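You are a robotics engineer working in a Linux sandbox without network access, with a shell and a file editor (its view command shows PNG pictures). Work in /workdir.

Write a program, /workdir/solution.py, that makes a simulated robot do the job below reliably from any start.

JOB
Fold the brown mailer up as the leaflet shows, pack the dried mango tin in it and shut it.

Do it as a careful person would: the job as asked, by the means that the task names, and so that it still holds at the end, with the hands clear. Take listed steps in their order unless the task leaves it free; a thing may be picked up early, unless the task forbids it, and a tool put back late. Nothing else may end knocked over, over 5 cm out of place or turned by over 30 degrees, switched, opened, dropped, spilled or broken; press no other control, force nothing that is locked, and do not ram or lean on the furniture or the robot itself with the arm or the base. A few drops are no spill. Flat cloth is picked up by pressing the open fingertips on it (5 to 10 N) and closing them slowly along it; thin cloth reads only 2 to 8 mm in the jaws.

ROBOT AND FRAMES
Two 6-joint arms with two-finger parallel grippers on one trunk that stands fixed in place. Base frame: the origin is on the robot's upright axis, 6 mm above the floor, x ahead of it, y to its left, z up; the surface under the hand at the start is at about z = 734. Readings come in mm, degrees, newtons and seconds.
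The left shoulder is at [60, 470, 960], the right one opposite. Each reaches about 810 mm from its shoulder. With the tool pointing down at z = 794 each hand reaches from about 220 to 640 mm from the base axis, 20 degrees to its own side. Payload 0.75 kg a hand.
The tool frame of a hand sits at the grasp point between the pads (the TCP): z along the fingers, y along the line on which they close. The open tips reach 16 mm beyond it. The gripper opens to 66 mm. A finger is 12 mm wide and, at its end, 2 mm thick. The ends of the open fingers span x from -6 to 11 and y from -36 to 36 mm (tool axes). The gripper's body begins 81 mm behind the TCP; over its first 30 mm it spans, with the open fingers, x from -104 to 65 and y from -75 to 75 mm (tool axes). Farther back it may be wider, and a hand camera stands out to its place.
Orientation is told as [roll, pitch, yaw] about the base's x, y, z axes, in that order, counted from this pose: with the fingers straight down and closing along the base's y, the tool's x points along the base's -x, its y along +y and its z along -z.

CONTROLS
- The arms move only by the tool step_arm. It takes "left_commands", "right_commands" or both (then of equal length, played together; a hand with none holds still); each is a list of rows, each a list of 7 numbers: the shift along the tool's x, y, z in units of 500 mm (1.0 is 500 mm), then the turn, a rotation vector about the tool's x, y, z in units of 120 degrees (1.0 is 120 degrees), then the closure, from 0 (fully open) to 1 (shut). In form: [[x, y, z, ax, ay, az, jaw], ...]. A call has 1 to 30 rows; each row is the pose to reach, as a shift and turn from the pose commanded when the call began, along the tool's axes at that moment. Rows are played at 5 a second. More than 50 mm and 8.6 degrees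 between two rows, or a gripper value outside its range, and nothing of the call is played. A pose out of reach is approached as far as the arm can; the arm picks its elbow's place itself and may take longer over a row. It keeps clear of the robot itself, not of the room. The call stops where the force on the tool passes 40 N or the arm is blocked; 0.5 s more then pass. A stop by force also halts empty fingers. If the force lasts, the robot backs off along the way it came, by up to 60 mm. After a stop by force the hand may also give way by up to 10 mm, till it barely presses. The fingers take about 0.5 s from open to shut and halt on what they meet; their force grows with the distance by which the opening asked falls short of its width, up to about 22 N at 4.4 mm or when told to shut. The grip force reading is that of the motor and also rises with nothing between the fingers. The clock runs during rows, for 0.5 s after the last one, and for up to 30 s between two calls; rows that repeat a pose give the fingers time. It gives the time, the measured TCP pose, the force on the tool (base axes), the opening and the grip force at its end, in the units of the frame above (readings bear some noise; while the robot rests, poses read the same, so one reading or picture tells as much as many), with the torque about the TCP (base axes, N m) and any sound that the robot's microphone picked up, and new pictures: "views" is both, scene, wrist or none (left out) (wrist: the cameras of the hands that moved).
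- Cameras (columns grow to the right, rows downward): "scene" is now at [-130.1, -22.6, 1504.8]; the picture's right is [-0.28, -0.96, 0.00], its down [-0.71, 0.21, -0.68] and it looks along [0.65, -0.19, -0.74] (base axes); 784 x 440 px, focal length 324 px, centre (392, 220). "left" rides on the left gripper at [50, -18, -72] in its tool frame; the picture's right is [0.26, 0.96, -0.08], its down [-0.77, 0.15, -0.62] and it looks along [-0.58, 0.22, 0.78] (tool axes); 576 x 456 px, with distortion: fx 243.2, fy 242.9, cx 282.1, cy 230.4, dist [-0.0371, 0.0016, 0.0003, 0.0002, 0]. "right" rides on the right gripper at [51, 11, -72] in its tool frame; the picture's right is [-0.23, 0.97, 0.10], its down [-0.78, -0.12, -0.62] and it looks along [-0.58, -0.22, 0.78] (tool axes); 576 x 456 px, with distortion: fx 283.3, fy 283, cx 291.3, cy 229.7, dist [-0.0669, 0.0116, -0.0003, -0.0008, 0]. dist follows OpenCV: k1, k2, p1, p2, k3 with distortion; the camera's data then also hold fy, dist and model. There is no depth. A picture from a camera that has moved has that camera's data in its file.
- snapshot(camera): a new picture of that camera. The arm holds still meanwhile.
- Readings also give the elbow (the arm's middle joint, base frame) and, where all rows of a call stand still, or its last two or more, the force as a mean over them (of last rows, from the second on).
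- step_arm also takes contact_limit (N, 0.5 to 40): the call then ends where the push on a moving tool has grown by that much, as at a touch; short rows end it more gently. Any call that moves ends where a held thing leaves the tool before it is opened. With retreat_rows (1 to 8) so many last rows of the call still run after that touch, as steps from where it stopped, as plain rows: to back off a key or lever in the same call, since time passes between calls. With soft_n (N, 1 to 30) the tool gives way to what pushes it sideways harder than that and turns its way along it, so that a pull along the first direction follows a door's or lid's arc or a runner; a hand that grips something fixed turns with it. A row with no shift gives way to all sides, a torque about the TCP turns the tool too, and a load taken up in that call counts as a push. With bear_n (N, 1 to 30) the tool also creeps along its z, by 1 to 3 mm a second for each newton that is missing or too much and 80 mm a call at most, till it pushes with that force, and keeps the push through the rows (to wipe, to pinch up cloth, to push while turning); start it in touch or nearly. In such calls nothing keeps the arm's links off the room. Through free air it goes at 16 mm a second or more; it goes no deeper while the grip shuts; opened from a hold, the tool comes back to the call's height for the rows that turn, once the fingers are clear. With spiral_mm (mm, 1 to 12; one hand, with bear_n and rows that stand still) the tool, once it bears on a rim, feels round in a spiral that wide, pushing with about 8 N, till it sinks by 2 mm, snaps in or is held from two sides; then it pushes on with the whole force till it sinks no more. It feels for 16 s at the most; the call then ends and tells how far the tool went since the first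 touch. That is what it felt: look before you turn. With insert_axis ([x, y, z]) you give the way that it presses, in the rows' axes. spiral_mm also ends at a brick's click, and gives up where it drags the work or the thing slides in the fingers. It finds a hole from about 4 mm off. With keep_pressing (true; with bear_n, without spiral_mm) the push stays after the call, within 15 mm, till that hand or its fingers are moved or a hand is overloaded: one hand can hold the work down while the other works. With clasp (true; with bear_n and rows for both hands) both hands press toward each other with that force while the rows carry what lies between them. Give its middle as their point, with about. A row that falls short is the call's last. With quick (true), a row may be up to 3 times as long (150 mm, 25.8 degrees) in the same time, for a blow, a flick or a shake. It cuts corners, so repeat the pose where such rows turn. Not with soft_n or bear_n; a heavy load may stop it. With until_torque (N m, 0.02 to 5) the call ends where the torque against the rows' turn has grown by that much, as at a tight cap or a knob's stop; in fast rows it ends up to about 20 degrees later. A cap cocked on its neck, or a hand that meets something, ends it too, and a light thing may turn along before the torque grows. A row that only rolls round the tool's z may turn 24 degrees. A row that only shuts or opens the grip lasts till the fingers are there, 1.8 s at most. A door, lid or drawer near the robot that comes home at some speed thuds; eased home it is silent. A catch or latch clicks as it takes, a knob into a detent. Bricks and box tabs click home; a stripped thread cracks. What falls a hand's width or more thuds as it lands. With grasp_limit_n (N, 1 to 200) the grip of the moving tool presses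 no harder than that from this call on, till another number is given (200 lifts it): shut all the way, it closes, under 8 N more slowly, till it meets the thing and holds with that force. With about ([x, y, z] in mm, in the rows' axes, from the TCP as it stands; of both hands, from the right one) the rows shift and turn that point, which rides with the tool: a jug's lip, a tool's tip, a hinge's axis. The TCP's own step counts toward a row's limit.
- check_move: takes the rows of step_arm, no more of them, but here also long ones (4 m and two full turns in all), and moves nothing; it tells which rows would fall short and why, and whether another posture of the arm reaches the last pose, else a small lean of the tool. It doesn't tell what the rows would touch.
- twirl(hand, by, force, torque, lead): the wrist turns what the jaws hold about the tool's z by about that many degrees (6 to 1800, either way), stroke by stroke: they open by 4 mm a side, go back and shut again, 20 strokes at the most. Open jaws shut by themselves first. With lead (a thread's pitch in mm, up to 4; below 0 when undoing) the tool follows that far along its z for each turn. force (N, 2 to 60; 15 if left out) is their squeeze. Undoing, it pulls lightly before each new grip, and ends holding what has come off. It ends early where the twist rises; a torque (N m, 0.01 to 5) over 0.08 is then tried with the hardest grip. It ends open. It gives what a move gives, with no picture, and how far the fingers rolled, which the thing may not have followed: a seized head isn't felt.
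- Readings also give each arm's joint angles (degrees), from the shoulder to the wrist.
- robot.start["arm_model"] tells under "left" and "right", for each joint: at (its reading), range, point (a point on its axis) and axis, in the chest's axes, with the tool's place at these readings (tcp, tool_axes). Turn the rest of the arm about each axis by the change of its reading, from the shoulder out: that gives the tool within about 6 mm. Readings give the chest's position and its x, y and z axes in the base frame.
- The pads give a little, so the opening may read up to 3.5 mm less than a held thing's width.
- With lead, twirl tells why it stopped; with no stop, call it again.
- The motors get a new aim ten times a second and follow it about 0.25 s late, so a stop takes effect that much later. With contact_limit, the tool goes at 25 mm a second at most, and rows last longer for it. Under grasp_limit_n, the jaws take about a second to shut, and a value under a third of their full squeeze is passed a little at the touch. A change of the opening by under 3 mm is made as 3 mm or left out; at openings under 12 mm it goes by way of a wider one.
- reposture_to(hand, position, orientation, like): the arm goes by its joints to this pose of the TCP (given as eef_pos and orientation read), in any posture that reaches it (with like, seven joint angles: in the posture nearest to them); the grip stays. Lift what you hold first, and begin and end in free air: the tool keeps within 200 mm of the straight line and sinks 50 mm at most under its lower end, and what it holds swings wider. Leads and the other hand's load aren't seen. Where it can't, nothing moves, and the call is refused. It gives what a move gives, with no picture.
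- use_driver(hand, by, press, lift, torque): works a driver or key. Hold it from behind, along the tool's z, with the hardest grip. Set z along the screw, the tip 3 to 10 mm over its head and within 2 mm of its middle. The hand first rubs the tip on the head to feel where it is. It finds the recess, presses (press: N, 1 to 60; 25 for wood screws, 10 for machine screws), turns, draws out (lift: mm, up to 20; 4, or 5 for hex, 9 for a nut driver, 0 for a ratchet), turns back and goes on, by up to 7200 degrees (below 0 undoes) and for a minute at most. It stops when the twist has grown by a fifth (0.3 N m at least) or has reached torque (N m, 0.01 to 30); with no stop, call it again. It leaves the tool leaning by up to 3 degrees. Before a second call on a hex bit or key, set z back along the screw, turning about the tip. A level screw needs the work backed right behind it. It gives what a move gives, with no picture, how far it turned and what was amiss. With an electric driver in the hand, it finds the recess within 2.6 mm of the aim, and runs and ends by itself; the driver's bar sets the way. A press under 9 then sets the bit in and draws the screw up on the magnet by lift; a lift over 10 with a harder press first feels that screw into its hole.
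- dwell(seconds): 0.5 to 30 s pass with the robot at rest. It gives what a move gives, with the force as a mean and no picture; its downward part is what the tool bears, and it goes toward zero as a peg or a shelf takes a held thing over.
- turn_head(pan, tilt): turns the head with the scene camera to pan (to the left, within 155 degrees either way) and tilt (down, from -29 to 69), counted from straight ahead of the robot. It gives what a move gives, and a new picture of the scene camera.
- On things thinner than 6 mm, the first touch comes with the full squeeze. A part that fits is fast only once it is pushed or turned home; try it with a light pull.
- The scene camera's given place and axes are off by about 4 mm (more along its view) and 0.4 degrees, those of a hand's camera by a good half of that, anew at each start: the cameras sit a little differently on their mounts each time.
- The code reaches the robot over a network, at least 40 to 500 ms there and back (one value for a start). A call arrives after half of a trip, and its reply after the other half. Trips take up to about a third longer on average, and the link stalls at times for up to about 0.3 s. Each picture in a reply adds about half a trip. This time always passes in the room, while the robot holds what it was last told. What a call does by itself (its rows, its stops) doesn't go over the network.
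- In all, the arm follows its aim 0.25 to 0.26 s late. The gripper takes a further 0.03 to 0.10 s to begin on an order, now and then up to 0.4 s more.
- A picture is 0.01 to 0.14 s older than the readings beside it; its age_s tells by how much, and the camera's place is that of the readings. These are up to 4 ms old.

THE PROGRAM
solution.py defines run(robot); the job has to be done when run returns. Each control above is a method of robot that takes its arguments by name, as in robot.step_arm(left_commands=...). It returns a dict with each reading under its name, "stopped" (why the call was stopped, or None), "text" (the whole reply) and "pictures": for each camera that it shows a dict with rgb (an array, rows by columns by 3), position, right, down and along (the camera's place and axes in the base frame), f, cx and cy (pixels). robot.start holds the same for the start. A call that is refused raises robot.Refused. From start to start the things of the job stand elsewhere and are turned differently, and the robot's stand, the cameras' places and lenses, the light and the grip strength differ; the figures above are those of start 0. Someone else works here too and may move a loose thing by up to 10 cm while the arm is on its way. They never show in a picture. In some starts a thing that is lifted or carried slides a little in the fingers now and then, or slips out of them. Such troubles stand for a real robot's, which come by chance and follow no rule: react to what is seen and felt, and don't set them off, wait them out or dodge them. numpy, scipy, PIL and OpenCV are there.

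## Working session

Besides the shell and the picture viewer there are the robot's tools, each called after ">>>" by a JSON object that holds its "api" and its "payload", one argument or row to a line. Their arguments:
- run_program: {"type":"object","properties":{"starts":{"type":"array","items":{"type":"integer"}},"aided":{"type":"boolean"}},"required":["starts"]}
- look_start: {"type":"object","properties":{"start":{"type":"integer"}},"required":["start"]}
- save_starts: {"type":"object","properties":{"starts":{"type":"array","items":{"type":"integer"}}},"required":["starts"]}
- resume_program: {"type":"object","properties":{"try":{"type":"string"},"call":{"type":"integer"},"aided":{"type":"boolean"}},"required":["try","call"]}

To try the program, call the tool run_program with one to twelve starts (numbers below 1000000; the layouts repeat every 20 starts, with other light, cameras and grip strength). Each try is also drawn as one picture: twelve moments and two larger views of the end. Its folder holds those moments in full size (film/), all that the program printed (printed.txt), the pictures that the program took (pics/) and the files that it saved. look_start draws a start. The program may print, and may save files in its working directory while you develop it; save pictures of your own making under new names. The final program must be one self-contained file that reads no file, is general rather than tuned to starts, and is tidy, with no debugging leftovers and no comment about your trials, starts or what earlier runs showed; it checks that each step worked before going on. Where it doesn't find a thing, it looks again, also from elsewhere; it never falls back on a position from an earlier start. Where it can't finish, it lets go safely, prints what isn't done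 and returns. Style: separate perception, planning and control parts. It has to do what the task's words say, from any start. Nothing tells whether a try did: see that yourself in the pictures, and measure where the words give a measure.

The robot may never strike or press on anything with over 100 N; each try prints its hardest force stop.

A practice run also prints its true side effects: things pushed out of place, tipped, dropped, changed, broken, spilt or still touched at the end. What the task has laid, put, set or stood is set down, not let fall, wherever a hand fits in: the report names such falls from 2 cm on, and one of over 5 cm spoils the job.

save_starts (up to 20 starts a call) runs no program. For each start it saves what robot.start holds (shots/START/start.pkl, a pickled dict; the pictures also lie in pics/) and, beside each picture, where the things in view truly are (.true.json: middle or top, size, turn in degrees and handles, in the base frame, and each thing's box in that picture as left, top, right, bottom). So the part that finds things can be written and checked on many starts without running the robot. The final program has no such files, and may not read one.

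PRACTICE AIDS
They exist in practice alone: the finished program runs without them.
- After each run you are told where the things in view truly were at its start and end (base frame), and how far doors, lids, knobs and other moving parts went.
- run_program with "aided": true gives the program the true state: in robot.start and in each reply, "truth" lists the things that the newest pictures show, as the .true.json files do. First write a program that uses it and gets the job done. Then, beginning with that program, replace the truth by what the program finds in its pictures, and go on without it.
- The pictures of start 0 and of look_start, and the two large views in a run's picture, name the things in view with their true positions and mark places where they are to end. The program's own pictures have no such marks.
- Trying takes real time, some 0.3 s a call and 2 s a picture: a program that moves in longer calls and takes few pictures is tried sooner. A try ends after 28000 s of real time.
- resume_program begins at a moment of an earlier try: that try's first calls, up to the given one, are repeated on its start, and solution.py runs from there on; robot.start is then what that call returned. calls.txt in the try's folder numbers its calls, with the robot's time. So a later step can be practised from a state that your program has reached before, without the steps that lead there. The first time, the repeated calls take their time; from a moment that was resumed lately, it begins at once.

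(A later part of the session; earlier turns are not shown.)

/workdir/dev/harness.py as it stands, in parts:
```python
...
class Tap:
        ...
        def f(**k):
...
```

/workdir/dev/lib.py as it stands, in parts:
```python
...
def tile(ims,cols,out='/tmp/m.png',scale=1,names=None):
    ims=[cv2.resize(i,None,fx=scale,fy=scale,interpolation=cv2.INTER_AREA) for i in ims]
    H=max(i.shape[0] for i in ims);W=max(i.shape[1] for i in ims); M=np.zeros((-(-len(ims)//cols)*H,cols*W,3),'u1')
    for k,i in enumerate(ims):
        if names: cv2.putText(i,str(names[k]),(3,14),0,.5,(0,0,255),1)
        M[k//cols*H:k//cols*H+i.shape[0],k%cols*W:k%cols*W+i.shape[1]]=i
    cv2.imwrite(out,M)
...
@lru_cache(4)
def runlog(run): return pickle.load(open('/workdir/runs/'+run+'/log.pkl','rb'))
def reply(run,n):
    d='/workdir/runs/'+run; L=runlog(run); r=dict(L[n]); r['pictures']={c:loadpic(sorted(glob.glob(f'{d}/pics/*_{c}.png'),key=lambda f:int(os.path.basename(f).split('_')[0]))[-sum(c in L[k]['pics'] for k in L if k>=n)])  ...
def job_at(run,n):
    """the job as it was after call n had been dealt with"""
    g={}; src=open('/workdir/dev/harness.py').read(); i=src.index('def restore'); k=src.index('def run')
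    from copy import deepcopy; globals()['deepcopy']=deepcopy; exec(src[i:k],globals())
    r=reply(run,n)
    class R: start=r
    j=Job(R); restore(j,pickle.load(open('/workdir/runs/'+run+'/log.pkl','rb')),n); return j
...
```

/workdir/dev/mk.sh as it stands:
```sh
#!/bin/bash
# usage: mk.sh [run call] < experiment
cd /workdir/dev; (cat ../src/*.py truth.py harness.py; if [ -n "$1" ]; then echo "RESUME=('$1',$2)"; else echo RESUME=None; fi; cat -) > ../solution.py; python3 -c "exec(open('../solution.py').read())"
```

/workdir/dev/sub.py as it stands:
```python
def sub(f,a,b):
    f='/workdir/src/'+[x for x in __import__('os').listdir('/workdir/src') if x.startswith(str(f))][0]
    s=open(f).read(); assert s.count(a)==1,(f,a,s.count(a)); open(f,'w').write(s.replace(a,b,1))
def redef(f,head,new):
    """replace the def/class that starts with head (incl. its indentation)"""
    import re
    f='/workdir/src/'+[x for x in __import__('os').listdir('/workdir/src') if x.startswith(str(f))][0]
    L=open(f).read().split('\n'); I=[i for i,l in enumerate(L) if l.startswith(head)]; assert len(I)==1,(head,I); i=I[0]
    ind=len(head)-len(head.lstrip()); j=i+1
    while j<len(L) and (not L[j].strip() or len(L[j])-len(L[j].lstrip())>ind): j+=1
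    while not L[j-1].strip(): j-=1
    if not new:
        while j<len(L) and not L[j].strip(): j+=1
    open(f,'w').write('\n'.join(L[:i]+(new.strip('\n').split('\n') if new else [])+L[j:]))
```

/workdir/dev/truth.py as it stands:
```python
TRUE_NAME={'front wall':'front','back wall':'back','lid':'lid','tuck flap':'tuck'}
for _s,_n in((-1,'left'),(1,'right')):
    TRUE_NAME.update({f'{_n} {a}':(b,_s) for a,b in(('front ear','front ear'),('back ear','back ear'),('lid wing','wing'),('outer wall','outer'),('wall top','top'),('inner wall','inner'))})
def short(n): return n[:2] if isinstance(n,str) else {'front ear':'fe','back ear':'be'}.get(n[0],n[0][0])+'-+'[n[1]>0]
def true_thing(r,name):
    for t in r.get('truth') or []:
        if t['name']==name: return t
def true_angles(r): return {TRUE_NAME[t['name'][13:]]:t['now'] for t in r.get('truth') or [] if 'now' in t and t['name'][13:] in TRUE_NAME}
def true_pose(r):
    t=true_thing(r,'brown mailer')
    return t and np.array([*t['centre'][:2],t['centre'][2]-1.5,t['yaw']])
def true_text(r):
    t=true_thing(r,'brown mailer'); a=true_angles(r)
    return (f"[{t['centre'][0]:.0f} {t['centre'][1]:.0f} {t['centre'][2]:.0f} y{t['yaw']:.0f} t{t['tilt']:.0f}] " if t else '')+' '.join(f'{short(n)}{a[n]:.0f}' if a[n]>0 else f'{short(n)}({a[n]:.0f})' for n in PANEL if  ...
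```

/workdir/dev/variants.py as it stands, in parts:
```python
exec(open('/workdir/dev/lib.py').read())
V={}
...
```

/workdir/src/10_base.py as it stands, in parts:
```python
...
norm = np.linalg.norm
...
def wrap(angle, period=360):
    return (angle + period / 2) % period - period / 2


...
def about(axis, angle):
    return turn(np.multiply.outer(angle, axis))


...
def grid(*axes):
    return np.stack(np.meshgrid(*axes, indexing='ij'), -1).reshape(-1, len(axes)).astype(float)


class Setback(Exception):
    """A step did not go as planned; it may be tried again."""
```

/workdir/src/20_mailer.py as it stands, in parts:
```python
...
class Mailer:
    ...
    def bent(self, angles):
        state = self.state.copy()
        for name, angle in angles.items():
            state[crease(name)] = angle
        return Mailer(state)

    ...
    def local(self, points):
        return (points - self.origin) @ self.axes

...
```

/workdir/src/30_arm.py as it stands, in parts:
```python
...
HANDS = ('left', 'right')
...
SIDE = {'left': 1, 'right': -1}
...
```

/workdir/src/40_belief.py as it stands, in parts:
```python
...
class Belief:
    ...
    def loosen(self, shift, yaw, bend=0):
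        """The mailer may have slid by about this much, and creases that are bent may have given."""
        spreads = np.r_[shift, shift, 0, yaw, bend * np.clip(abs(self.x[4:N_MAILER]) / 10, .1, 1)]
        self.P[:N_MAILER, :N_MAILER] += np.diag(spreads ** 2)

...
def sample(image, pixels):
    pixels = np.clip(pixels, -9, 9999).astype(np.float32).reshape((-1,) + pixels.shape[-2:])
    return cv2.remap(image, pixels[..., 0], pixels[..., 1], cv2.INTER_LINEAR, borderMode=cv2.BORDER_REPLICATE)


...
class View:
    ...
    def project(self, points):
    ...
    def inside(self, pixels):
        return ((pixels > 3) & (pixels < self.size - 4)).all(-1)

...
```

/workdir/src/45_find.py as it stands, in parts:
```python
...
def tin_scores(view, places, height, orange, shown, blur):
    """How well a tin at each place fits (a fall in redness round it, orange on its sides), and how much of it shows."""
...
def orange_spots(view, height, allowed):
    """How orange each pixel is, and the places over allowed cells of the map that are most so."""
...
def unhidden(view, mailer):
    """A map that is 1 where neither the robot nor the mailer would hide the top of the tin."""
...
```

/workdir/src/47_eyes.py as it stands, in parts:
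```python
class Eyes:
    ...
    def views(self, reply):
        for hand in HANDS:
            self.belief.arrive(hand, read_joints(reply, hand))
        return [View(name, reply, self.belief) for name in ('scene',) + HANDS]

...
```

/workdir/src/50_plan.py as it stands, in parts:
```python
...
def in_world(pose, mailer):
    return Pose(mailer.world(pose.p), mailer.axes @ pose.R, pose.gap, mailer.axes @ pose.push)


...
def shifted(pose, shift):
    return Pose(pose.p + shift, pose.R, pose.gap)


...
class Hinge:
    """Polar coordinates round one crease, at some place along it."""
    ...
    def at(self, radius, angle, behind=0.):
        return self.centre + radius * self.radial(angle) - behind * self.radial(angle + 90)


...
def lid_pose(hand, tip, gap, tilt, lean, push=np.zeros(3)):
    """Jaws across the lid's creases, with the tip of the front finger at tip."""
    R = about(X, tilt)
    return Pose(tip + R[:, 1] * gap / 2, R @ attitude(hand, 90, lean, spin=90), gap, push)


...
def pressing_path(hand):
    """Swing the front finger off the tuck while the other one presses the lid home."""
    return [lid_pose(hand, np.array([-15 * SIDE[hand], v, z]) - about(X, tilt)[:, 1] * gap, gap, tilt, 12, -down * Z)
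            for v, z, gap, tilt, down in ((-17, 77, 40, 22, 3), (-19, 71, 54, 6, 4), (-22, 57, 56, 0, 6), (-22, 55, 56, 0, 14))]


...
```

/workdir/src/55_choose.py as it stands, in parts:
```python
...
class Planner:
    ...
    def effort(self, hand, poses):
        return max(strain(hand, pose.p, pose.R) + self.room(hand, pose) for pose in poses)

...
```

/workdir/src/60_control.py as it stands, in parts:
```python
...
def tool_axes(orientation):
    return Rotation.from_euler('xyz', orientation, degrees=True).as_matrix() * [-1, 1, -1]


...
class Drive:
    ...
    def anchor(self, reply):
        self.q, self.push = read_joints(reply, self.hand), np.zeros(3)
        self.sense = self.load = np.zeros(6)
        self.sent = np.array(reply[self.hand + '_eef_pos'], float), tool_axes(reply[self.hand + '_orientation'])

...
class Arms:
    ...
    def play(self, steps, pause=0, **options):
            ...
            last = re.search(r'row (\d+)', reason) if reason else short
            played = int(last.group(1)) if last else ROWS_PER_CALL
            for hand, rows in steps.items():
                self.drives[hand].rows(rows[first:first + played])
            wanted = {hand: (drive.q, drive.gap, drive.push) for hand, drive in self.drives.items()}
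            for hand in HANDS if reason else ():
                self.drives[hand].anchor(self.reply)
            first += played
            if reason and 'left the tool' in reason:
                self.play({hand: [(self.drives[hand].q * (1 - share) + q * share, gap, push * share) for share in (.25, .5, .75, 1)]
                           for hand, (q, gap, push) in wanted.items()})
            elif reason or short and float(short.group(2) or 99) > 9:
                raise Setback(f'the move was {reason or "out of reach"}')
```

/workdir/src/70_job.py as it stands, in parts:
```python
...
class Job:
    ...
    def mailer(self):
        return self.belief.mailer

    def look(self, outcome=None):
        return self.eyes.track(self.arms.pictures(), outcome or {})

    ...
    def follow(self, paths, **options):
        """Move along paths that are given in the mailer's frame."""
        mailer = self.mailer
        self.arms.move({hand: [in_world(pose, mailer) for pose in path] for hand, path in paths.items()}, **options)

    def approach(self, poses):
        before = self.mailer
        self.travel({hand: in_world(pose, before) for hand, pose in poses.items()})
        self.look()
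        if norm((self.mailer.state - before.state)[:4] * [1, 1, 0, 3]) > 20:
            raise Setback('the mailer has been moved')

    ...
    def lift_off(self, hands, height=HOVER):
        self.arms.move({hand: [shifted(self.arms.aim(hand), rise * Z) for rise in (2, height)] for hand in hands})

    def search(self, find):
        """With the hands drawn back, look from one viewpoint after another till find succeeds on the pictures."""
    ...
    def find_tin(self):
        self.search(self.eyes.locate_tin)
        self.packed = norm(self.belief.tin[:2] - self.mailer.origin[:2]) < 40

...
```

>>> {"api": "resume_program", "payload": {
  "try": "102_start27",
  "call": 306,
  "aided": true
}}

```text
start 27: the program ran to its end; ended at 992 s after 12 calls; force stops 0; side effects: mailer lid is still touched; mailer flap is still touched; picture: runs/103_start27/film.png
truly, at the start (base frame, mm): brown mailer middle [455.0, -21.0, 751.0], turned -146.0 degrees; dried mango tin middle [403.0, -338.0, 767.0], turned -154.0 degrees; brown mailer inside top [457.0, -24.0, 753.0], turned -146.0 degrees; brown mailer front wall middle [408.0, 47.0, 751.0], turned to 0.0 degrees (shut 90.0, open 0.0); brown mailer right front ear middle [316.0, -17.0, 751.0], turned to -0.0 degrees (shut 90.0, open 0.0); brown mailer right outer wall middle [358.0, -87.0, 751.0], turned to -0.0 degrees (shut 90.0, open 0.0); brown mailer left front ear middle [501.0, 110.0, 751.0], turned to -0.0 degrees (shut 90.0, open 0.0); brown mailer right wall top middle [333.0, -104.0, 751.0], turned to 0.0 degrees (shut 90.0, open 0.0); brown mailer right inner wall middle [309.0, -121.0, 751.0], turned to 0.0 degrees (shut 90.0, open 0.0); brown mailer left outer wall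 middle [552.0, 45.0, 751.0], turned to -0.0 degrees (shut 90.0, open 0.0); brown mailer right back ear middle [408.0, -152.0, 751.0], turned to 0.0 degrees (shut 90.0, open 0.0); brown mailer back wall middle [502.0, -90.0, 751.0], turned to -0.0 degrees (shut 90.0, open 0.0); brown mailer right lid wing middle [467.0, -214.0, 751.0], turned to 0.0 degrees (shut 90.0, open 0.0); brown mailer left wall top middle [576.0, 62.0, 751.0], turned to 0.0 degrees (shut 90.0, open 0.0); brown mailer left inner wall middle [601.0, 79.0, 751.0], turned to 0.0 degrees (shut 90.0, open 0.0); brown mailer left back ear middle [593.0, -25.0, 751.0], turned to 0.0 degrees (shut 90.0, open 0.0)
truly, at the end (base frame, mm): brown mailer middle [430.0, -39.0, 751.0], turned -87.0 degrees; dried mango tin middle [422.0, -36.0, 770.0], turned -89.0 degrees; brown mailer inside top [434.0, -38.0, 753.0], turned -87.0 degrees; brown mailer tuck flap middle [423.0, -39.0, 882.0], turned to 122.3 degrees (shut 90.0, open 0.0); brown mailer lid middle [460.0, -37.0, 853.0], turned to 25.4 degrees (shut 90.0, open 0.0); brown mailer right lid wing middle [446.0, -118.0, 846.0], turned to 88.6 degrees (shut 90.0, open 0.0); brown mailer left lid wing middle [438.0, 41.0, 846.0], turned to 90.5 degrees (shut 90.0, open 0.0); brown mailer right wall top middle [434.0, -126.0, 804.0], turned to 92.7 degrees (shut 90.0, open 0.0); brown mailer back wall middle [485.0, -36.0, 778.0], turned to 91.5 degrees (shut 90.0, open 0.0); brown mailer front wall middle [373.0, -42.0, 777.0], turned to 89.4 degrees (shut 90.0, open 0.0); brown mailer right inner wall middle [434.0, -122.0, 778.0], turned to 86.6 degrees (shut 90.0, open 0.0); brown mailer right outer wall middle [434.0, -130.0, 778.0], turned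 to 89.5 degrees (shut 90.0, open 0.0); brown mailer left wall top middle [425.0, 49.0, 804.0], turned to 91.2 degrees (shut 90.0, open 0.0); brown mailer right back ear middle [465.0, -124.0, 776.0], turned to 89.5 degrees (shut 90.0, open 0.0); brown mailer right front ear middle [402.0, -128.0, 777.0], turned to 89.5 degrees (shut 90.0, open 0.0); brown mailer left inner wall middle [425.0, 45.0, 778.0], turned to 88.0 degrees (shut 90.0, open 0.0)
truly, parts that move: brown mailer front wall turns from 90 (shut) to 0 (open) degrees: 0 at the start, 0 to 154.5 on the way, 89.4 at the end; brown mailer right front ear turns from 90 (shut) to 0 (open) degrees: -0 at the start, -47.6 to 170.5 on the way, 89.5 at the end; brown mailer right outer wall turns from 90 (shut) to 0 (open) degrees: -0 at the start, -0 to 90.5 on the way, 89.5 at the end; brown mailer left front ear turns from 90 (shut) to 0 (open) degrees: -0 at the start, -47.6 to 166 on the way, 89.5 at the end; brown mailer right wall top turns from 90 (shut) to 0 (open) degrees: 0 at the start, 0 to 94.1 on the way, 92.7 at the end; brown mailer right inner wall turns from 90 (shut) to 0 (open) degrees: 0 at the start, 0 to 109.1 on the way, 86.6 at the end; brown mailer left outer wall turns from 90 (shut) to 0 (open) degrees: -0 at the start, -0 to 90.5 on the way, 89.5 at the end; brown mailer right back ear turns from 90 (shut) to 0 (open) degrees: 0 at the start, -23.6 to 168.6 on the way, 89.5 at the end
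```

```bash
cd /workdir && cat > dev/last.sh <<'E'
#!/bin/bash
# last.sh [width]: the newest printed.txt without the locked creases
grep -v '^ *$' $(ls -d /workdir/runs/* | tail -1)/printed.txt | sed -E 's/ (fr|ba|fe[-+]|be[-+]|o[-+]|t[-+]|i[-+])(8[6-9]|9[0-4])\b//g' | cut -c1-${1:-200}
E
chmod +x dev/last.sh; dev/last.sh
```

```text
#307 974s r(15,112,197)e(0,1,-4)w56 F(6,-10,-2) | [430 -39 751 y-87 t0] li(-9) tu54 w-90 w+89
#308 976s r(14,112,187)e(-1,1,-2)w56 F(-1,1,3) | [430 -39 751 y-87 t0] li(-8) tu60 w-90 w+89
#309 977s r(15,106,179)e(0,2,-4)w56 F(-7,12,1) | [430 -39 751 y-87 t0] li(-4) tu68 w-90 w+89
#310 979s r(15,98,172)e(0,1,-5)w56 F(-7,12,2) | [430 -39 751 y-87 t0] tu84 w-90 w+89
#311 980s r(15,89,162)e(-1,-2,-7)w53 F(2,-3,4) | [430 -39 751 y-87 t0] tu105 w-90 w+89
#312 982s r(15,83,156)e(0,-1,-5)w50 F(1,-4,6) | [430 -39 751 y-87 t0] li4 tu117 w-90 w+89
#313 984s r(15,71,152)e(0,0,-3)w42 F(-3,5,2) | [430 -39 751 y-87 t0] li4 tu122 w-90 w+89
#314 986s r(15,57,143)e(0,0,-6)w34 F(-7,8,3) | [430 -39 751 y-87 t0] tu127 w-90 w+89
#315 987s r(15,47,139)e(0,-1,-5)w34 F(-6,9,3) | [430 -39 751 y-87 t0] li7 tu126 w-90 w+89
#316 989s r(16,38,135)e(1,2,-3)w34 F(-4,5,3) | [430 -39 751 y-87 t0] li13 tu125 w-90 w+89
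#317 990s r(16,30,131)e(1,2,0)w34 F(-6,7,4) | [430 -39 751 y-87 t0] li19 tu124 w-90 w+89
#318 992s r(16,22,126)e(1,3,3)w35 F(-5,8,4) | [430 -39 751 y-87 t0] li25 tu122 w-90 w+89
```

```bash
cd /workdir && python3 - <<'E'
exec(open('/workdir/dev/sub.py').read())
redef(50,'def shutting_path','''
def shutting_path(hand, mailer):
    """Come down astride the lid's end so that one finger bends the tuck in; twist both down till the tuck is inside."""
    lids, tucks, gaps, downs, tilts, leans = np.array([
        (-40, mailer['tuck'], 55, 0, 6, 35), (-8, 80, 55, 2, 2, 30), (-3, 100, 50, 4, 2, 27), (4, 111, 35, 5, 8, 25),
        (16, 115, 34, 5, 20, 22), (30, 119, 33, 4, 28, 18), (45, 121, 34, 3, 30, 15), (58, 120, 36, 2, 33, 12),
        (70, 116, 38, 2, 38, 10)]).T
    path = [lid_pose(hand, Hinge(mailer.bent({'lid': lid}), 'tuck', -15 * SIDE[hand]).at(33, tuck, 2), gap,
                     np.interp(lid, lids, tilts), np.interp(lid, lids, leans), -down * Z)
            for lid, tuck, gap, down in zip(np.maximum(lids, mailer['lid']), tucks, gaps, downs)]
    return [shifted(path[0], 25 * Z)] + path
''')
E
dev/mk.sh 102_start27 306 <<'E'
def main(j):
    hand='right'; Tap.verbose=2
    P=shutting_path(hand,j.mailer)
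    j.follow({hand:P[:8]},stride=4,twist=3)
    j.look({'lid':42,'tuck':122})
    j.follow({hand:P[8:9]},stride=4,twist=3)
    j.follow({hand:P[9:]},stride=4,twist=3)
    j.follow({hand:pressing_path(hand)},stride=4,twist=3,pause=8)
    j.lift_off([hand],40)
E
```

```text
(no output)
```

>>> {"api": "resume_program", "payload": {
  "try": "102_start27",
  "call": 306,
  "aided": true
}}

```text
start 27: the program ran to its end; ended at 1001 s after 7 calls; force stops 0; side effects: none; picture: runs/104_start27/film.png
truly, at the start (base frame, mm): brown mailer middle [455.0, -21.0, 751.0], turned -146.0 degrees; dried mango tin middle [403.0, -338.0, 767.0], turned -154.0 degrees; brown mailer inside top [457.0, -24.0, 753.0], turned -146.0 degrees; brown mailer front wall middle [408.0, 47.0, 751.0], turned to 0.0 degrees (shut 90.0, open 0.0); brown mailer right front ear middle [316.0, -17.0, 751.0], turned to -0.0 degrees (shut 90.0, open 0.0); brown mailer right outer wall middle [358.0, -87.0, 751.0], turned to -0.0 degrees (shut 90.0, open 0.0); brown mailer left front ear middle [501.0, 110.0, 751.0], turned to -0.0 degrees (shut 90.0, open 0.0); brown mailer right wall top middle [333.0, -104.0, 751.0], turned to 0.0 degrees (shut 90.0, open 0.0); brown mailer right inner wall middle [309.0, -121.0, 751.0], turned to 0.0 degrees (shut 90.0, open 0.0); brown mailer left outer wall middle [552.0, 45.0, 751.0], turned to -0.0 degrees (shut 90.0, open 0.0); brown mailer right back ear middle [408.0, -152.0, 751.0], turned to 0.0 degrees (shut 90.0, open 0.0); brown mailer back wall middle [502.0, -90.0, 751.0], turned to -0.0 degrees (shut 90.0, open 0.0); brown mailer right lid wing middle [467.0, -214.0, 751.0], turned to 0.0 degrees (shut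 90.0, open 0.0); brown mailer left wall top middle [576.0, 62.0, 751.0], turned to 0.0 degrees (shut 90.0, open 0.0); brown mailer left inner wall middle [601.0, 79.0, 751.0], turned to 0.0 degrees (shut 90.0, open 0.0); brown mailer left back ear middle [593.0, -25.0, 751.0], turned to 0.0 degrees (shut 90.0, open 0.0)
truly, at the end (base frame, mm): brown mailer middle [430.0, -40.0, 751.0], turned -87.0 degrees; dried mango tin middle [423.0, -38.0, 770.0], turned -89.0 degrees; brown mailer lid middle [431.0, -40.0, 802.0], turned to 91.4 degrees (shut 90.0, open 0.0); brown mailer front wall middle [373.0, -43.0, 777.0], turned to 89.3 degrees (shut 90.0, open 0.0); brown mailer tuck flap middle [376.0, -43.0, 777.0], turned to 88.0 degrees (shut 90.0, open 0.0); brown mailer right wall top middle [435.0, -128.0, 804.0], turned to 92.7 degrees (shut 90.0, open 0.0); brown mailer right front ear middle [402.0, -130.0, 777.0], turned to 89.5 degrees (shut 90.0, open 0.0); brown mailer right lid wing middle [434.0, -120.0, 783.0], turned to 88.8 degrees (shut 90.0, open 0.0); brown mailer right inner wall middle [434.0, -124.0, 778.0], turned to 86.6 degrees (shut 90.0, open 0.0); brown mailer right outer wall middle [435.0, -131.0, 778.0], turned to 89.5 degrees (shut 90.0, open 0.0); brown mailer left wall top middle [425.0, 47.0, 804.0], turned to 91.2 degrees (shut 90.0, open 0.0); brown mailer left lid wing middle [426.0, 39.0, 783.0], turned to 90.5 degrees (shut 90.0, open 0.0); brown mailer left front ear middle [393.0, 45.0, 777.0], turned to 89.5 degrees (shut 90.0, open 0.0); brown mailer back wall middle [486.0, -38.0, 778.0], turned to 91.0 degrees (shut 90.0, open 0.0); brown mailer left inner wall middle [426.0, 43.0, 778.0], turned to 88.0 degrees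 (shut 90.0, open 0.0); brown mailer left outer wall middle [425.0, 51.0, 778.0], turned to 89.5 degrees (shut 90.0, open 0.0)
truly, parts that move: brown mailer front wall turns from 90 (shut) to 0 (open) degrees: 0 at the start, 0 to 89.4 on the way, 89.3 at the end; brown mailer right front ear turns from 90 (shut) to 0 (open) degrees: -0 at the start, -0 to 89.5 on the way, 89.5 at the end; brown mailer right outer wall turns from 90 (shut) to 0 (open) degrees: -0 at the start, -0 to 89.5 on the way, 89.5 at the end; brown mailer left front ear turns from 90 (shut) to 0 (open) degrees: -0 at the start, -0 to 89.5 on the way, 89.5 at the end; brown mailer right wall top turns from 90 (shut) to 0 (open) degrees: 0 at the start, 0 to 92.7 on the way, 92.7 at the end; brown mailer right inner wall turns from 90 (shut) to 0 (open) degrees: 0 at the start, 0 to 86.6 on the way, 86.6 at the end; brown mailer left outer wall turns from 90 (shut) to 0 (open) degrees: -0 at the start, -0 to 89.5 on the way, 89.5 at the end; brown mailer right back ear turns from 90 (shut) to 0 (open) degrees: 0 at the start, 0 to 89.5 on the way, 89.5 at the end
```

```bash
cd /workdir && dev/last.sh; sed -n 1,330p src/40_belief.py
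```

```text
#307 979s r(15,31,147)e(0,-2,-4)w35 F(-5,5,2) | [430 -39 751 y-87 t0] li16 tu120 w-90 w+89
#308 983s r(14,-2,114)e(-1,-1,-3)w33 F(0,-1,6) | [430 -39 751 y-87 t0] li44 tu123 w-90 w+89
#309 984s look q0.86 [429 -43 749 y-87] li45 tu123 w-90 w+88 | [430 -39 751 y-87 t0] li44 tu123 w-90 w+89
#310 990s r(13,-11,96)e(-2,-2,-3)w34 F(0,-1,4) | [430 -38 751 y-87 t0] li58 tu120 w-90 w+89
#311 992s r(13,-16,79)e(-2,-1,-3)w37 F(-1,0,5) | [433 -38 751 y-87 t0] li71 tu111 w-90 w+89
#312 998s r(18,-20,54)e(3,2,-1)w57 F(4,-2,21) | [430 -40 751 y-87 t0] li92 tu88 w-90 w+89
#313 1000s r(16,-20,92)e(1,2,-3)w57 F(-1,1,-4) | [430 -40 751 y-87 t0] li91 tu88 w-90 w+89
# ======================================================================================
# Perception: one Gaussian belief over the mailer and the errors of arms and cameras
# ======================================================================================
FIELD_NODES = grid([220, 400, 580], [-100, 80, 260, 440], [740, 920, 1100])
N_TOOL = 15 + 3 * len(FIELD_NODES) + 6


def error_basis(hand, q):
    """How the true fingertip pose differs from the read one: a known part, and a matrix for the unknowns."""
    chain = Chain(hand, q)
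    by_joint = np.hstack([chain.levers * RAD, chain.axes]).T
    shift = np.eye(6)[:, :3]
    by_stand = np.hstack([np.cross(np.eye(3), chain.tip - SHOULDER[hand]) * RAD, np.eye(3)]).T
    by_length = shift @ np.stack([chain.upper[:, 2], chain.fore[:, 2], chain.R[:, 2]], 1)
    field = unit(np.exp(-(norm(chain.tip * [1, SIDE[hand], 1] - FIELD_NODES, axis=1) / 200) ** 2))
    basis = np.hstack([by_joint * [.4, .15, .15, 1.6, 1.6, 2.5], by_stand * .15, by_length * 2, shift * 3,
                       np.kron(shift, field) * 2.8, np.diag([.9, .9, .9, .3, .3, .3])])
    wrist_load = -np.cross(chain.axes[4], chain.R @ [-.059, 0, .76])[2]
    return -.45 * wrist_load * by_joint[:, 4], basis


class Belief:
    def __init__(self):
        sizes = [('mailer', N_MAILER), ('scene', 6)] + [(hand, N_TOOL) for hand in HANDS]
        sizes += [((hand, 'mount'), 6) for hand in HANDS]
        ends = np.cumsum([size for _, size in sizes])
        self.part = {name: np.arange(end - size, end) for (name, size), end in zip(sizes, ends)}
        self.x, self.P = np.zeros(ends[-1]), np.eye(ends[-1])
        self.last_tip = {hand: np.zeros(3) for hand in HANDS}
        self.site = self.tin = None

    @property
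    def mailer(self):
        return Mailer(self.x)

    def twin(self):
        other = copy(self)
        other.x, other.P = self.x.copy(), self.P.copy()
        return other

    def reset(self, index, value, spread):
        self.x[index] = value
        self.P[index, :] = self.P[:, index] = 0
        self.P[index, index] = np.square(spread)

    def expect(self, angles, spread):
        """These creases have been worked on and should now stand about so."""
        self.reset([crease(name) for name in angles], list(angles.values()), spread)

    def loosen(self, shift, yaw, bend=0):
        """The mailer may have slid by about this much, and creases that are bent may have given."""
        spreads = np.r_[shift, shift, 0, yaw, bend * np.clip(abs(self.x[4:N_MAILER]) / 10, .1, 1)]
        self.P[:N_MAILER, :N_MAILER] += np.diag(spreads ** 2)

    def arm_error(self, hand, q):
        known, basis = error_basis(hand, q)
        return known + basis @ self.x[self.part[hand]]

    def true_pose(self, hand, q):
        chain, error = Chain(hand, q), self.arm_error(hand, q)
        return chain.tip + error[:3], turn(error[3:]) @ chain.R

    def arrive(self, hand, q):
        """The part of an arm's error that holds only nearby fades as the hand travels."""
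        tip, local = Chain(hand, q).tip, self.part[hand][-6:]
        kept = .9 * np.exp(-.5 * (norm(tip - self.last_tip[hand]) / 60) ** 2)
        self.last_tip[hand] = tip
        self.x[local] *= kept
        self.P[local, :] *= kept
        self.P[:, local] *= kept
        self.P[local, local] += 1 - kept ** 2

    def camera_error(self, name, position, q):
        """The shift and turn of a camera as a known part plus a matrix times x, and the point of turning."""
        matrix = np.zeros((6, len(self.x)))
        if name == 'scene':
            matrix[:, self.part[name]] = np.diag([5, 5, 5, .45, .45, .45])
            return np.zeros(6), matrix, position
        chain = Chain(name, q)
        known, matrix[:, self.part[name]] = error_basis(name, q)
        lever = np.cross(chain.R.T, chain.tip - position).T * RAD
        matrix[:, self.part[name, 'mount']] = np.block([[chain.R * 2.6, lever * .25], [0 * chain.R, chain.R * .25]])
        return known, matrix, chain.tip

    def absorb(self, H, information, pull):
        """Take in a measurement of H @ x, given by its information matrix and the pull of its residuals."""
        PH = self.P @ H.T
        gain = PH @ np.linalg.inv(np.eye(len(H)) + information @ H @ PH)
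        self.x += gain @ pull
        self.P -= gain @ information @ PH.T
        self.P = (self.P + self.P.T) / 2

    def touch(self, hand, q, height):
        """The fingertips are known to be this high over the table."""
        self.arrive(hand, q)
        H = np.zeros((1, len(self.x)))
        H[0, 2], H[0, self.part[hand]] = -1, error_basis(hand, q)[1][2]
        miss = height - (self.true_pose(hand, q)[0][2] - self.x[2])
        self.absorb(H, np.eye(1), np.array([miss]))


def sample(image, pixels):
    pixels = np.clip(pixels, -9, 9999).astype(np.float32).reshape((-1,) + pixels.shape[-2:])
    return cv2.remap(image, pixels[..., 0], pixels[..., 1], cv2.INTER_LINEAR, borderMode=cv2.BORDER_REPLICATE)


def slopes(image, blur):
    image = cv2.GaussianBlur(image, (0, 0), blur)
    return np.dstack([cv2.Sobel(image, -1, 1, 0), cv2.Sobel(image, -1, 0, 1)]) / 8


class View:
    """One picture, its camera as the belief corrects it, and what of the robot may be in the way."""

    def __init__(self, name, reply, belief):
        self.name, self.data = name, reply['pictures'][name]
        self.rgb = self.data['rgb'].astype(np.float32)
        self.size = np.array(self.rgb.shape[1::-1])
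        self.white = np.percentile(self.rgb[::4, ::4, :2].mean(2), 97)
        self.logs = logs = np.log(self.rgb + .15 * self.white)
        self.fields = {}
        self.redness, self.lightness = logs[..., 0] - logs[..., 1], logs[..., :2].mean(2)
        joints = {hand: read_joints(reply, hand) for hand in HANDS}
        self.known, self.matrix, self.pivot = belief.camera_error(name, np.array(self.data['position']),
                                                                  joints.get(name))
        self.correct(self.known + self.matrix @ belief.x)
        self.solids = [(np.zeros(3), np.eye(3), DECK)]
        if belief.tin is not None:
            self.solids.append((np.r_[belief.tin[:2], belief.x[2]], about(Z, belief.tin[2]), TIN_BOX))
        for hand, q in joints.items():
            boxes, chain = hand_boxes(hand, reply[hand + '_width']), Chain(hand, q)
            boxes = boxes[:8] + [[-2], [2]] if hand == name else boxes + [[-4], [4]]
            self.solids.append((*belief.true_pose(hand, q), boxes))
            if hand != name:
                self.solids.append((chain.elbow, chain.fore, np.array([[[-35, -45, -30], [35, 45, 300]]])))

    def correct(self, error):
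        R = turn(error[3:])
        self.eye = self.pivot + R @ (self.data['position'] - self.pivot) + error[:3]
        self.axes = R @ np.stack([self.data[key] for key in ('right', 'down', 'along')], 1)

    def project(self, points):
        data, local = self.data, (points - self.eye) @ self.axes
        depth = np.maximum(local[..., 2], .5 * norm(local[..., :2], axis=-1) + 1e-6)
        x, y = local[..., 0] / depth, local[..., 1] / depth
        k1, k2, p1, p2, k3 = data.get('dist', np.zeros(5))
        r = x * x + y * y
        swell = 1 + r * (k1 + r * (k2 + r * k3)) + 2 * (p1 * y + p2 * x)
        return np.stack([(x * swell + p2 * r) * data['f'] + data['cx'],
                         (y * swell + p1 * r) * data.get('fy', data['f']) + data['cy']], -1)

    def inside(self, pixels):
        return ((pixels > 3) & (pixels < self.size - 4)).all(-1)

    def sees(self, points):
        seen = self.inside(self.project(points))
        for p, R, boxes in self.solids:
            seen[seen] = ~box_hides((self.eye - p) @ R, (points[seen] - p) @ R, boxes)
        return seen

    def edge_strength(self, pixels, normals, rim, blur, contrast=1):
        """0 to 1: a fall in redness across the mailer's rim, a change in lightness across its other edges."""
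        if blur not in self.fields:
            self.fields[blur] = np.dstack([slopes(self.redness, blur) / -.10, slopes(self.lightness, blur) / .15])
            self.fields[blur] *= 2.5 * np.hypot(blur, 1)
        field = sample(self.fields[blur], pixels).reshape(pixels.shape[:-1] + (4,))
        slope = np.where(rim[..., None], field[..., :2], field[..., 2:])
        across = dot(slope, normals)
        across = np.where(rim, np.maximum(across, 0), abs(across))
        return np.tanh(across / contrast) * (across ** 2 / (dot(slope, slope) + 1e-6)) ** 2 * self.inside(pixels)


class Edges:
    """The edges of the mailer that one view should show."""

    def __init__(self, view, mailer, chosen=slice(None)):
        panels = EDGE_PANEL[chosen]
        points, faces = mailer.locate(panels, EDGE_POINT[chosen]), mailer.R[panels][:, :, 2]
        outward = apply(mailer.R[panels], EDGE_NORMAL[chosen])
        along, rays = np.cross(faces, outward), unit(points - view.eye)
        aside = unit(np.cross(along, rays))
        aside *= np.sign(dot(aside, outward))[:, None]
        points = points + faces * np.sign(dot(faces, aside))[:, None] * CARD / 2
        seen = view.sees(points) & (abs(dot(along, rays)) < .95)
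        panels, points, along, aside, faces = (part[seen] for part in (panels, points, along, aside, faces))
        distance = norm(points - view.eye, axis=1)
        pixel = distance[:, None] / view.data['f']
        near, behind = mailer.cast(view.eye, unit(points + aside * .5 - view.eye))
        far, _ = mailer.cast(view.eye, unit(points + aside * (1.5 + 2 * pixel) - view.eye))
        rim = np.isinf(near) & np.isinf(far)
        step = np.isfinite(near) & (near > distance - 5) & (abs(dot(mailer.R[behind][:, :, 2], faces)) < .9)
        keep = rim | step
        self.panels, self.points, self.rim = panels[keep], points[keep], rim[keep]
        self.pixels = view.project(self.points)
        flow = view.project(self.points[:, None] + np.eye(3)) - self.pixels[:, None]
        self.normals = unit(np.einsum('ni,nij->nj', along[keep], flow))[:, ::-1] * [1, -1]
        self.normals *= np.sign(dot(self.normals, np.einsum('ni,nij->nj', aside[keep], flow)))[:, None]
        self.gain = apply(flow, self.normals)

    def jacobian(self, view, mailer):
        """How far each edge moves across itself, in pixels, with the mailer's state and the camera's error."""
        every = np.arange(len(PANELS))
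        axes, pivots = apply(mailer.R, AXES), mailer.locate(every, PIVOTS)
        axes[0] = Z
        bends = dot(np.cross(axes, self.points[:, None] - pivots), self.gain[:, None]) * MOVED_BY[self.panels]
        return (np.hstack([self.gain, bends * RAD]),
                -np.hstack([self.gain, np.cross(self.points - view.pivot, self.gain) * RAD]))

    def search(self, view, reach):
        """For each edge, where across it the picture's three best edges within reach lie, and their strength."""
        steps = np.arange(-reach.max() - 1, reach.max() + 1.1, .5 if reach.max() < 9 else 1)
        pixels = self.pixels[:, None] + steps[:, None] * self.normals[:, None]
        strength = view.edge_strength(pixels, self.normals[:, None], self.rim[:, None], 1.)
        a, b, c = strength[:, :-2], strength[:, 1:-1], strength[:, 2:]
        places = steps[1:-1] + (steps[1] - steps[0]) * np.clip(.5 * (a - c) / np.minimum(a - 2 * b + c, -1e-9), -1, 1)
        peaks = b * ((b >= a) & (b > c) & (b > .3) & (abs(places) <= reach[:, None]))
        best = np.argsort(-peaks, 1)[:, :3]
        return np.take_along_axis(places, best, 1), np.take_along_axis(peaks, best, 1)


class Fit:
    """Brings the mailer's state and the cameras' errors into line with the pictures of one moment."""

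    def __init__(self, belief, views, angles):
        self.belief, self.views = belief.twin(), views
        self.H = np.vstack([np.eye(len(belief.x))[:N_MAILER]] + [view.matrix for view in views])
        self.suppose(angles, 6)
        self.y = self.prior.copy()
        self.information, self.quality = np.zeros_like(self.spread), 0.

    def suppose(self, angles, spread):
        belief = self.belief
        belief.expect(angles, spread)
        self.prior = self.H @ belief.x + np.concatenate([np.zeros(N_MAILER)] + [view.known for view in self.views])
        self.spread = self.H @ belief.P @ self.H.T

    def arrange(self):
        for view, error in zip(self.views, self.y[N_MAILER:].reshape(-1, 6)):
            view.correct(error)
        return Mailer(self.y)

    def slide(self, shifts, yaws, blur):
        """Move the mailer to the best of a grid of places."""
        mailer, moves = self.arrange(), grid(shifts, shifts, [0])
        scores = np.zeros((len(yaws), len(moves)))
        for view, (k, yaw) in product(self.views, enumerate(yaws)):
            edges = Edges(view, mailer.placed(*mailer.origin[:2], mailer.yaw + yaw), slice(None, None, 2))
            rim = edges.rim
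            if rim.any():
                pixels = view.project(edges.points[rim] + moves[:, None])
                width = max(1., round(blur * np.median(norm(edges.gain[rim], axis=1))))
                scores[k] += (view.edge_strength(pixels, edges.normals[rim], rim[rim], width) - .15).sum(1)
        k, i = np.unravel_index(scores.argmax(), scores.shape)
        self.y[:4] += np.r_[moves[i], yaws[k]]
        return scores[k, i]

    def score(self, mailer):
        """Edges that the pictures show count for this state of the mailer, and those they lack against it."""
        total = 0.
        for view in self.views:
            edges = Edges(view, mailer)
            if len(edges.points):
                strength = edges.search(view, 1 + norm(edges.gain, axis=1))[1][:, 0]
                total += (strength - np.where(edges.rim, .45, .3)).sum()
        return total

    def scan(self, name):
        """Move a crease to another angle if the pictures clearly prefer that; the top of a side wall has two."""
        names = [('top', name[1]), ('inner', name[1])] if name[0] in ('top', 'inner') else [name]
        mailer, angles = self.arrange(), np.arange(-40 if PANELS[PANEL[name]].parent else 0, 115, 2.)
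        scores = [self.score(mailer.bent(dict.fromkeys(names, angle))) for angle in angles]
        best = angles[np.argmax(scores)]
        better = max(scores) > self.score(mailer) + 8
        if better:
            self.y[[crease(name) for name in names]] = best
            self.suppose(dict.fromkeys(names, best), 3)
            self.refine((.5, .2, 0, 0))
        return better

    def refine(self, scales=(1, .6, .35, .2, .1, 0, 0)):
        stiffness = np.linalg.inv(self.spread)
        for scale in scales:
            mailer, parts = self.arrange(), []
            for k, view in enumerate(self.views):
                edges = Edges(view, mailer)
                if len(edges.points):
                    J = np.zeros((len(edges.points), len(self.y)))
                    J[:, :N_MAILER], J[:, N_MAILER + 6 * k:N_MAILER + 6 * k + 6] = edges.jacobian(view, mailer)
                    noise = np.hypot(.4, np.where(edges.rim, .4, 1.) * norm(edges.gain, axis=1))
                    slack = scale * np.minimum(np.sqrt(dot(J @ self.spread, J)), 16)
                    parts.append((J, noise, slack, edges.rim, *edges.search(view, 2.5 * (slack + noise) + 1)))
            if not parts:
                return
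            J, noise, slack, rim, places, strength = (np.concatenate(part) for part in zip(*parts))
            step, rows = np.zeros(len(self.y)), np.arange(len(J))
            for narrowing in (1.5, 1, .7, .5, .4):
                width = 1.5 * noise + narrowing * slack
                fitness = strength / (1 + ((places - (J @ step)[:, None]) / width[:, None]) ** 2) ** 2
                pick = fitness.argmax(1)
                weight = fitness[rows, pick] * np.where(rim, .25, .1) / (noise ** 2 + (.1 * slack) ** 2)
                self.information = (J.T * weight) @ J
                step = np.linalg.solve(self.information + stiffness,
                                       (J.T * weight) @ places[rows, pick] - stiffness @ (self.y - self.prior))
            self.y += step
        found = fitness[rows, pick] > .12
        self.quality = found[rim].sum() / (rim.sum() + 5)
        self.arrange()

    def commit(self, belief):
        pull = (self.information + np.linalg.inv(self.spread)) @ (self.y - self.prior)
        belief.x, belief.P = self.belief.x, self.belief.P
        belief.absorb(self.H, self.information, pull)
```

```bash
cd /workdir && python3 - <<'E'
exec(open('/workdir/dev/sub.py').read())
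redef(70,'    def shut_lid','''
    def shut_lid(self):
        hand = min(HANDS, key=lambda hand: self.plan.effort(hand, [in_world(pose, self.mailer) for pose in shutting_path(hand, self.mailer)]))
        self.approach({hand: shutting_path(hand, self.mailer)[0]})
        path = shutting_path(hand, self.mailer)
        self.follow({hand: path[:-2]}, stride=4, twist=3)
        self.belief.loosen(4, 2)
        self.look({'lid': max(self.mailer['lid'], 45), 'tuck': 122})
        if self.mailer['lid'] < 30 or self.mailer['tuck'] < 100:
            raise Setback('the lid does not follow the fingers')
        self.follow({hand: path[-3:] + pressing_path(hand)}, stride=4, twist=3, pause=8)
        self.lift_off([hand], 40)
''')
E
cat > dev/tin_in.py <<'E'
exec(open('/workdir/dev/lib.py').read())
for d in sorted(glob.glob('/workdir/runs/*')):
    run=d.split('/')[-1]
    if run<'080' or not os.path.exists(d+'/log.pkl'): continue
    txt=open(d+'/printed.txt').read(); k=re.search(r'STEP #(\d+) \d+s shut the lid',txt)
    if not k: continue
    n=int(k.group(1))
    try: j=job_at(run,n)
    except Exception as e: print(run,e); continue
    r=reply(run,n); j.belief.tin=None
    if len(r['pictures'])<3: continue
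    t=true_thing(r,'dried mango tin'); f=find_tin(j.eyes.views(r),j.mailer,j.belief.site.free)
    print(run,n,t and (j.mailer.local(np.array(t['centre']))[:2].round(),round(wrap(t['yaw']-j.mailer.yaw,180))),None if f is None else (j.mailer.local(f)[:2].round(),round(wrap(f[2]-j.mailer.yaw,180))))
E
python3 dev/tin_in.py
```

```text
087_start2 261 (array([-2., -3.]), 1) None
087_start3 250 (array([ 1., -6.]), 1) None
087_start4 249 (array([-1., -5.]), 0) None
087_start9 229 (array([-4.,  2.]), 0) None
088_start10 231 (array([-2., -4.]), 0) None
088_start12 239 (array([-1., -8.]), 0) None
088_start13 244 (array([-1., -6.]), 1) None
090_start1 242 (array([-2., -3.]), 0) None
090_start14 236 (array([ 2., -3.]), 1) None
090_start18 238 (array([-5., -4.]), 0) None
090_start19 254 (array([-0., -6.]), 0) None
090_start5 231 (array([-2., -6.]), -1) None
094_start0 263 (array([-6., -0.]), 0) None
094_start11 279 (array([ 3., -4.]), -1) None
095_start6 243 (array([ 1., -1.]), 0) None
102_start27 304 (array([-7., -6.]), -2) None
102_start28 303 (array([-3., -2.]), 0) None
102_start57 265 (array([ 4., -8.]), -1) None
102_start7 279 (array([-2., -7.]), -1) None
102_start8 292 (array([-4., -4.]), 1) None
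```

```bash
cd /workdir && python3 - <<'E'
exec(open('/workdir/dev/lib.py').read())
ims=[]
for run,n in (('102_start57',265),('102_start28',303)):
    j=job_at(run,n); r=reply(run,n); V=j.eyes.views(r); m=j.mailer
    t=true_thing(r,'dried mango tin'); place=np.r_[t['centre'][:2],t['yaw']]
    for v in V:
        im=np.clip(v.rgb[...,::-1]*230/v.white,0,255).astype('u1'); ims.append(im[::-1,::-1].copy() if v.name!='scene' else cv2.resize(im[100:328,248:536],None,fx=2,fy=2))
        sh=unhidden(v,m); o,sp=orange_spots(v,m.origin[2],j.belief.site.free&(sh>0))
        print(v.name,[np.int32(s[:2]) for s in sp],place,[np.round(tin_scores(v,place[None],m.origin[2]+dz,o,sh,1.),2).ravel() for dz in (0,3)])
tile(ims,3,scale=.7)
E
```

```text
scene [array([395, -60], dtype=int32), array([590, -40], dtype=int32), array([ 350, -335], dtype=int32)] [359.  -5. -89.] [array([0.19, 1.  ]), array([0.23, 1.  ])]
left [array([340,  25], dtype=int32), array([ 325, -155], dtype=int32), array([ 300, -310], dtype=int32)] [359.  -5. -89.] [array([0.13, 1.  ]), array([0.13, 1.  ])]
right [array([345, -40], dtype=int32), array([395,  80], dtype=int32)] [359.  -5. -89.] [array([0.09, 0.87]), array([0.09, 0.87])]
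scene [array([380,  60], dtype=int32), array([420, -65], dtype=int32), array([600,  35], dtype=int32)] [383.   2.  89.] [array([0.28, 1.  ]), array([0.33, 1.  ])]
left [array([410,  30], dtype=int32), array([ 385, -140], dtype=int32)] [383.   2.  89.] [array([0.31, 0.93]), array([0.25, 0.93])]
right [array([355, -30], dtype=int32)] [383.   2.  89.] [array([0.15, 1.  ]), array([0.15, 1.  ])]
```

View /tmp/m.png

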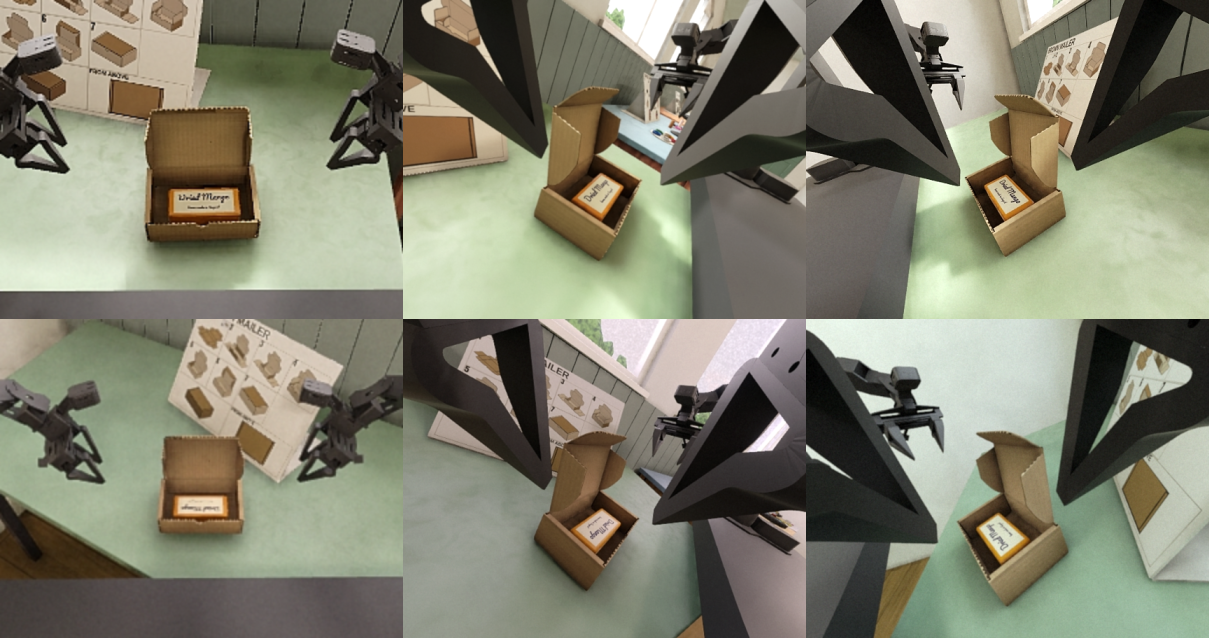

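```bash
cd /workdir && cat > dev/slips.py <<'E'
exec(open('/workdir/dev/lib.py').read())
for d in sorted(glob.glob('/workdir/runs/*')):
    run=d.split('/')[-1]
    if run<sys.argv[1] or not os.path.exists(d+'/log.pkl') or not os.path.getsize(d+'/log.pkl'): continue
    L=runlog(run); out=[]; ref=None
    for n,r in L.items():
        t=true_thing(r,'dried mango tin')
        if 'left the tool' in str(r.get('stopped')): out.append(f'LEFT{n}')
        if not t: continue
        held=[h for h in HANDS if 50<r[h+'_width']<60 and r[h+'_grasp_force']>10 and norm(np.subtract(t['centre'],r[h+'_eef_pos']))<50]
        if not held: ref=None; continue
        h=held[0]; rel=np.subtract(t['centre'],r[h+'_eef_pos'])@tool_axes(r[h+'_orientation'])
        if ref is not None and norm(rel-ref)>3: out.append(f'{n}:{np.int32(rel-ref)} z{t["centre"][2]:.0f} t{t["tilt"]}')
        ref=rel
    if out: print(run,*out)
E
python3 dev/slips.py 075
```

```text
078_start6 LEFT192
087_start2 254:[-2  0  1] z784 t1
087_start9 11:[5 1 0] z761 t2 222:[9 2 0] z767 t1 224:[1 0 3] z820 t10
088_start10 224:[-2 -1  0] z767 t1
088_start11 19:[-4  0  0] z776 t0
088_start12 9:[-5 -1  0] z765 t0
090_start1 9:[-2  1  3] z765 t1 235:[2 0 1] z774 t1
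090_start17 9:[1 0 3] z758 t1 35:[2 0 3] z757 t0
090_start5 224:[0 2 0] z784 t2
094_start0 259:[-3  0  2] z754 t0
094_start11 14:[-3 -1  0] z776 t1 272:[-3  1  0] z782 t0
095_start17 13:[-3  0  0] z758 t1 14:[-3  0  0] z758 t1 27:[-3  0  1] z757 t0 40:[-3  0  1] z757 t0 66:[-3  0  0] z757 t0
102_start27 16:[4 0 0] z783 t0
102_start57 11:[-2  0 -1] z780 t2
102_start7 272:[-3  0  0] z768 t0
```

```bash
cd /workdir && python3 - <<'E'
exec(open('/workdir/dev/lib.py').read())
ims=[]
for run,n in (('095_start17',8),('102_start57',265),('102_start28',303),('102_start7',6),('102_start8',6)):
    j=job_at(run,n); r=reply(run,n); V=j.eyes.views(r); m=j.mailer
    t=true_thing(r,'dried mango tin'); c=np.array(t['centre']); R=about(Z,t['yaw'])
    v=min(V,key=lambda v:norm(v.eye-c))
    P=grid(np.arange(-70,70,.5),np.arange(-40,40,.5),[17]).reshape(280,160,3)@R.T+c
    red=sample(v.redness,v.project(P)); ims.append(np.clip(sample(v.rgb,v.project(P))[...,::-1],0,255).astype('u1'))
    a=np.gradient(red[:,60:100].mean(1)); b=np.gradient(red[60:220].mean(0))
    print(run,(a[20:70].argmin()+20)/2-70,(a[210:260].argmax()+210)/2-70,(b[15:50].argmin()+15)/2-40,(b[110:145].argmax()+110)/2-40,red[100:180,60:100].mean(),red.max())
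E
```

```text
095_start17 -46.5 54.5 -21.0 24.0 -0.0034778458 0.5008613
102_start57 -50.5 50.5 -19.0 26.0 0.053589817 0.5823594
102_start28 -60.0 47.5 -19.0 26.0 0.09183791 0.4876382Traceback (most recent call last):
  File "<stdin>", line 4, in <module>
  File "/workdir/src/47_eyes.py", line 10, in views
    return [View(name, reply, self.belief) for name in ('scene',) + HANDS]
            ~~~~^^^^^^^^^^^^^^^^^^^^^^^^^^
  File "/workdir/src/40_belief.py", line 116, in __init__
    self.name, self.data = name, reply['pictures'][name]
                                 ~~~~~~~~~~~~~~~~~^^^^^^
KeyError: 'scene'
```

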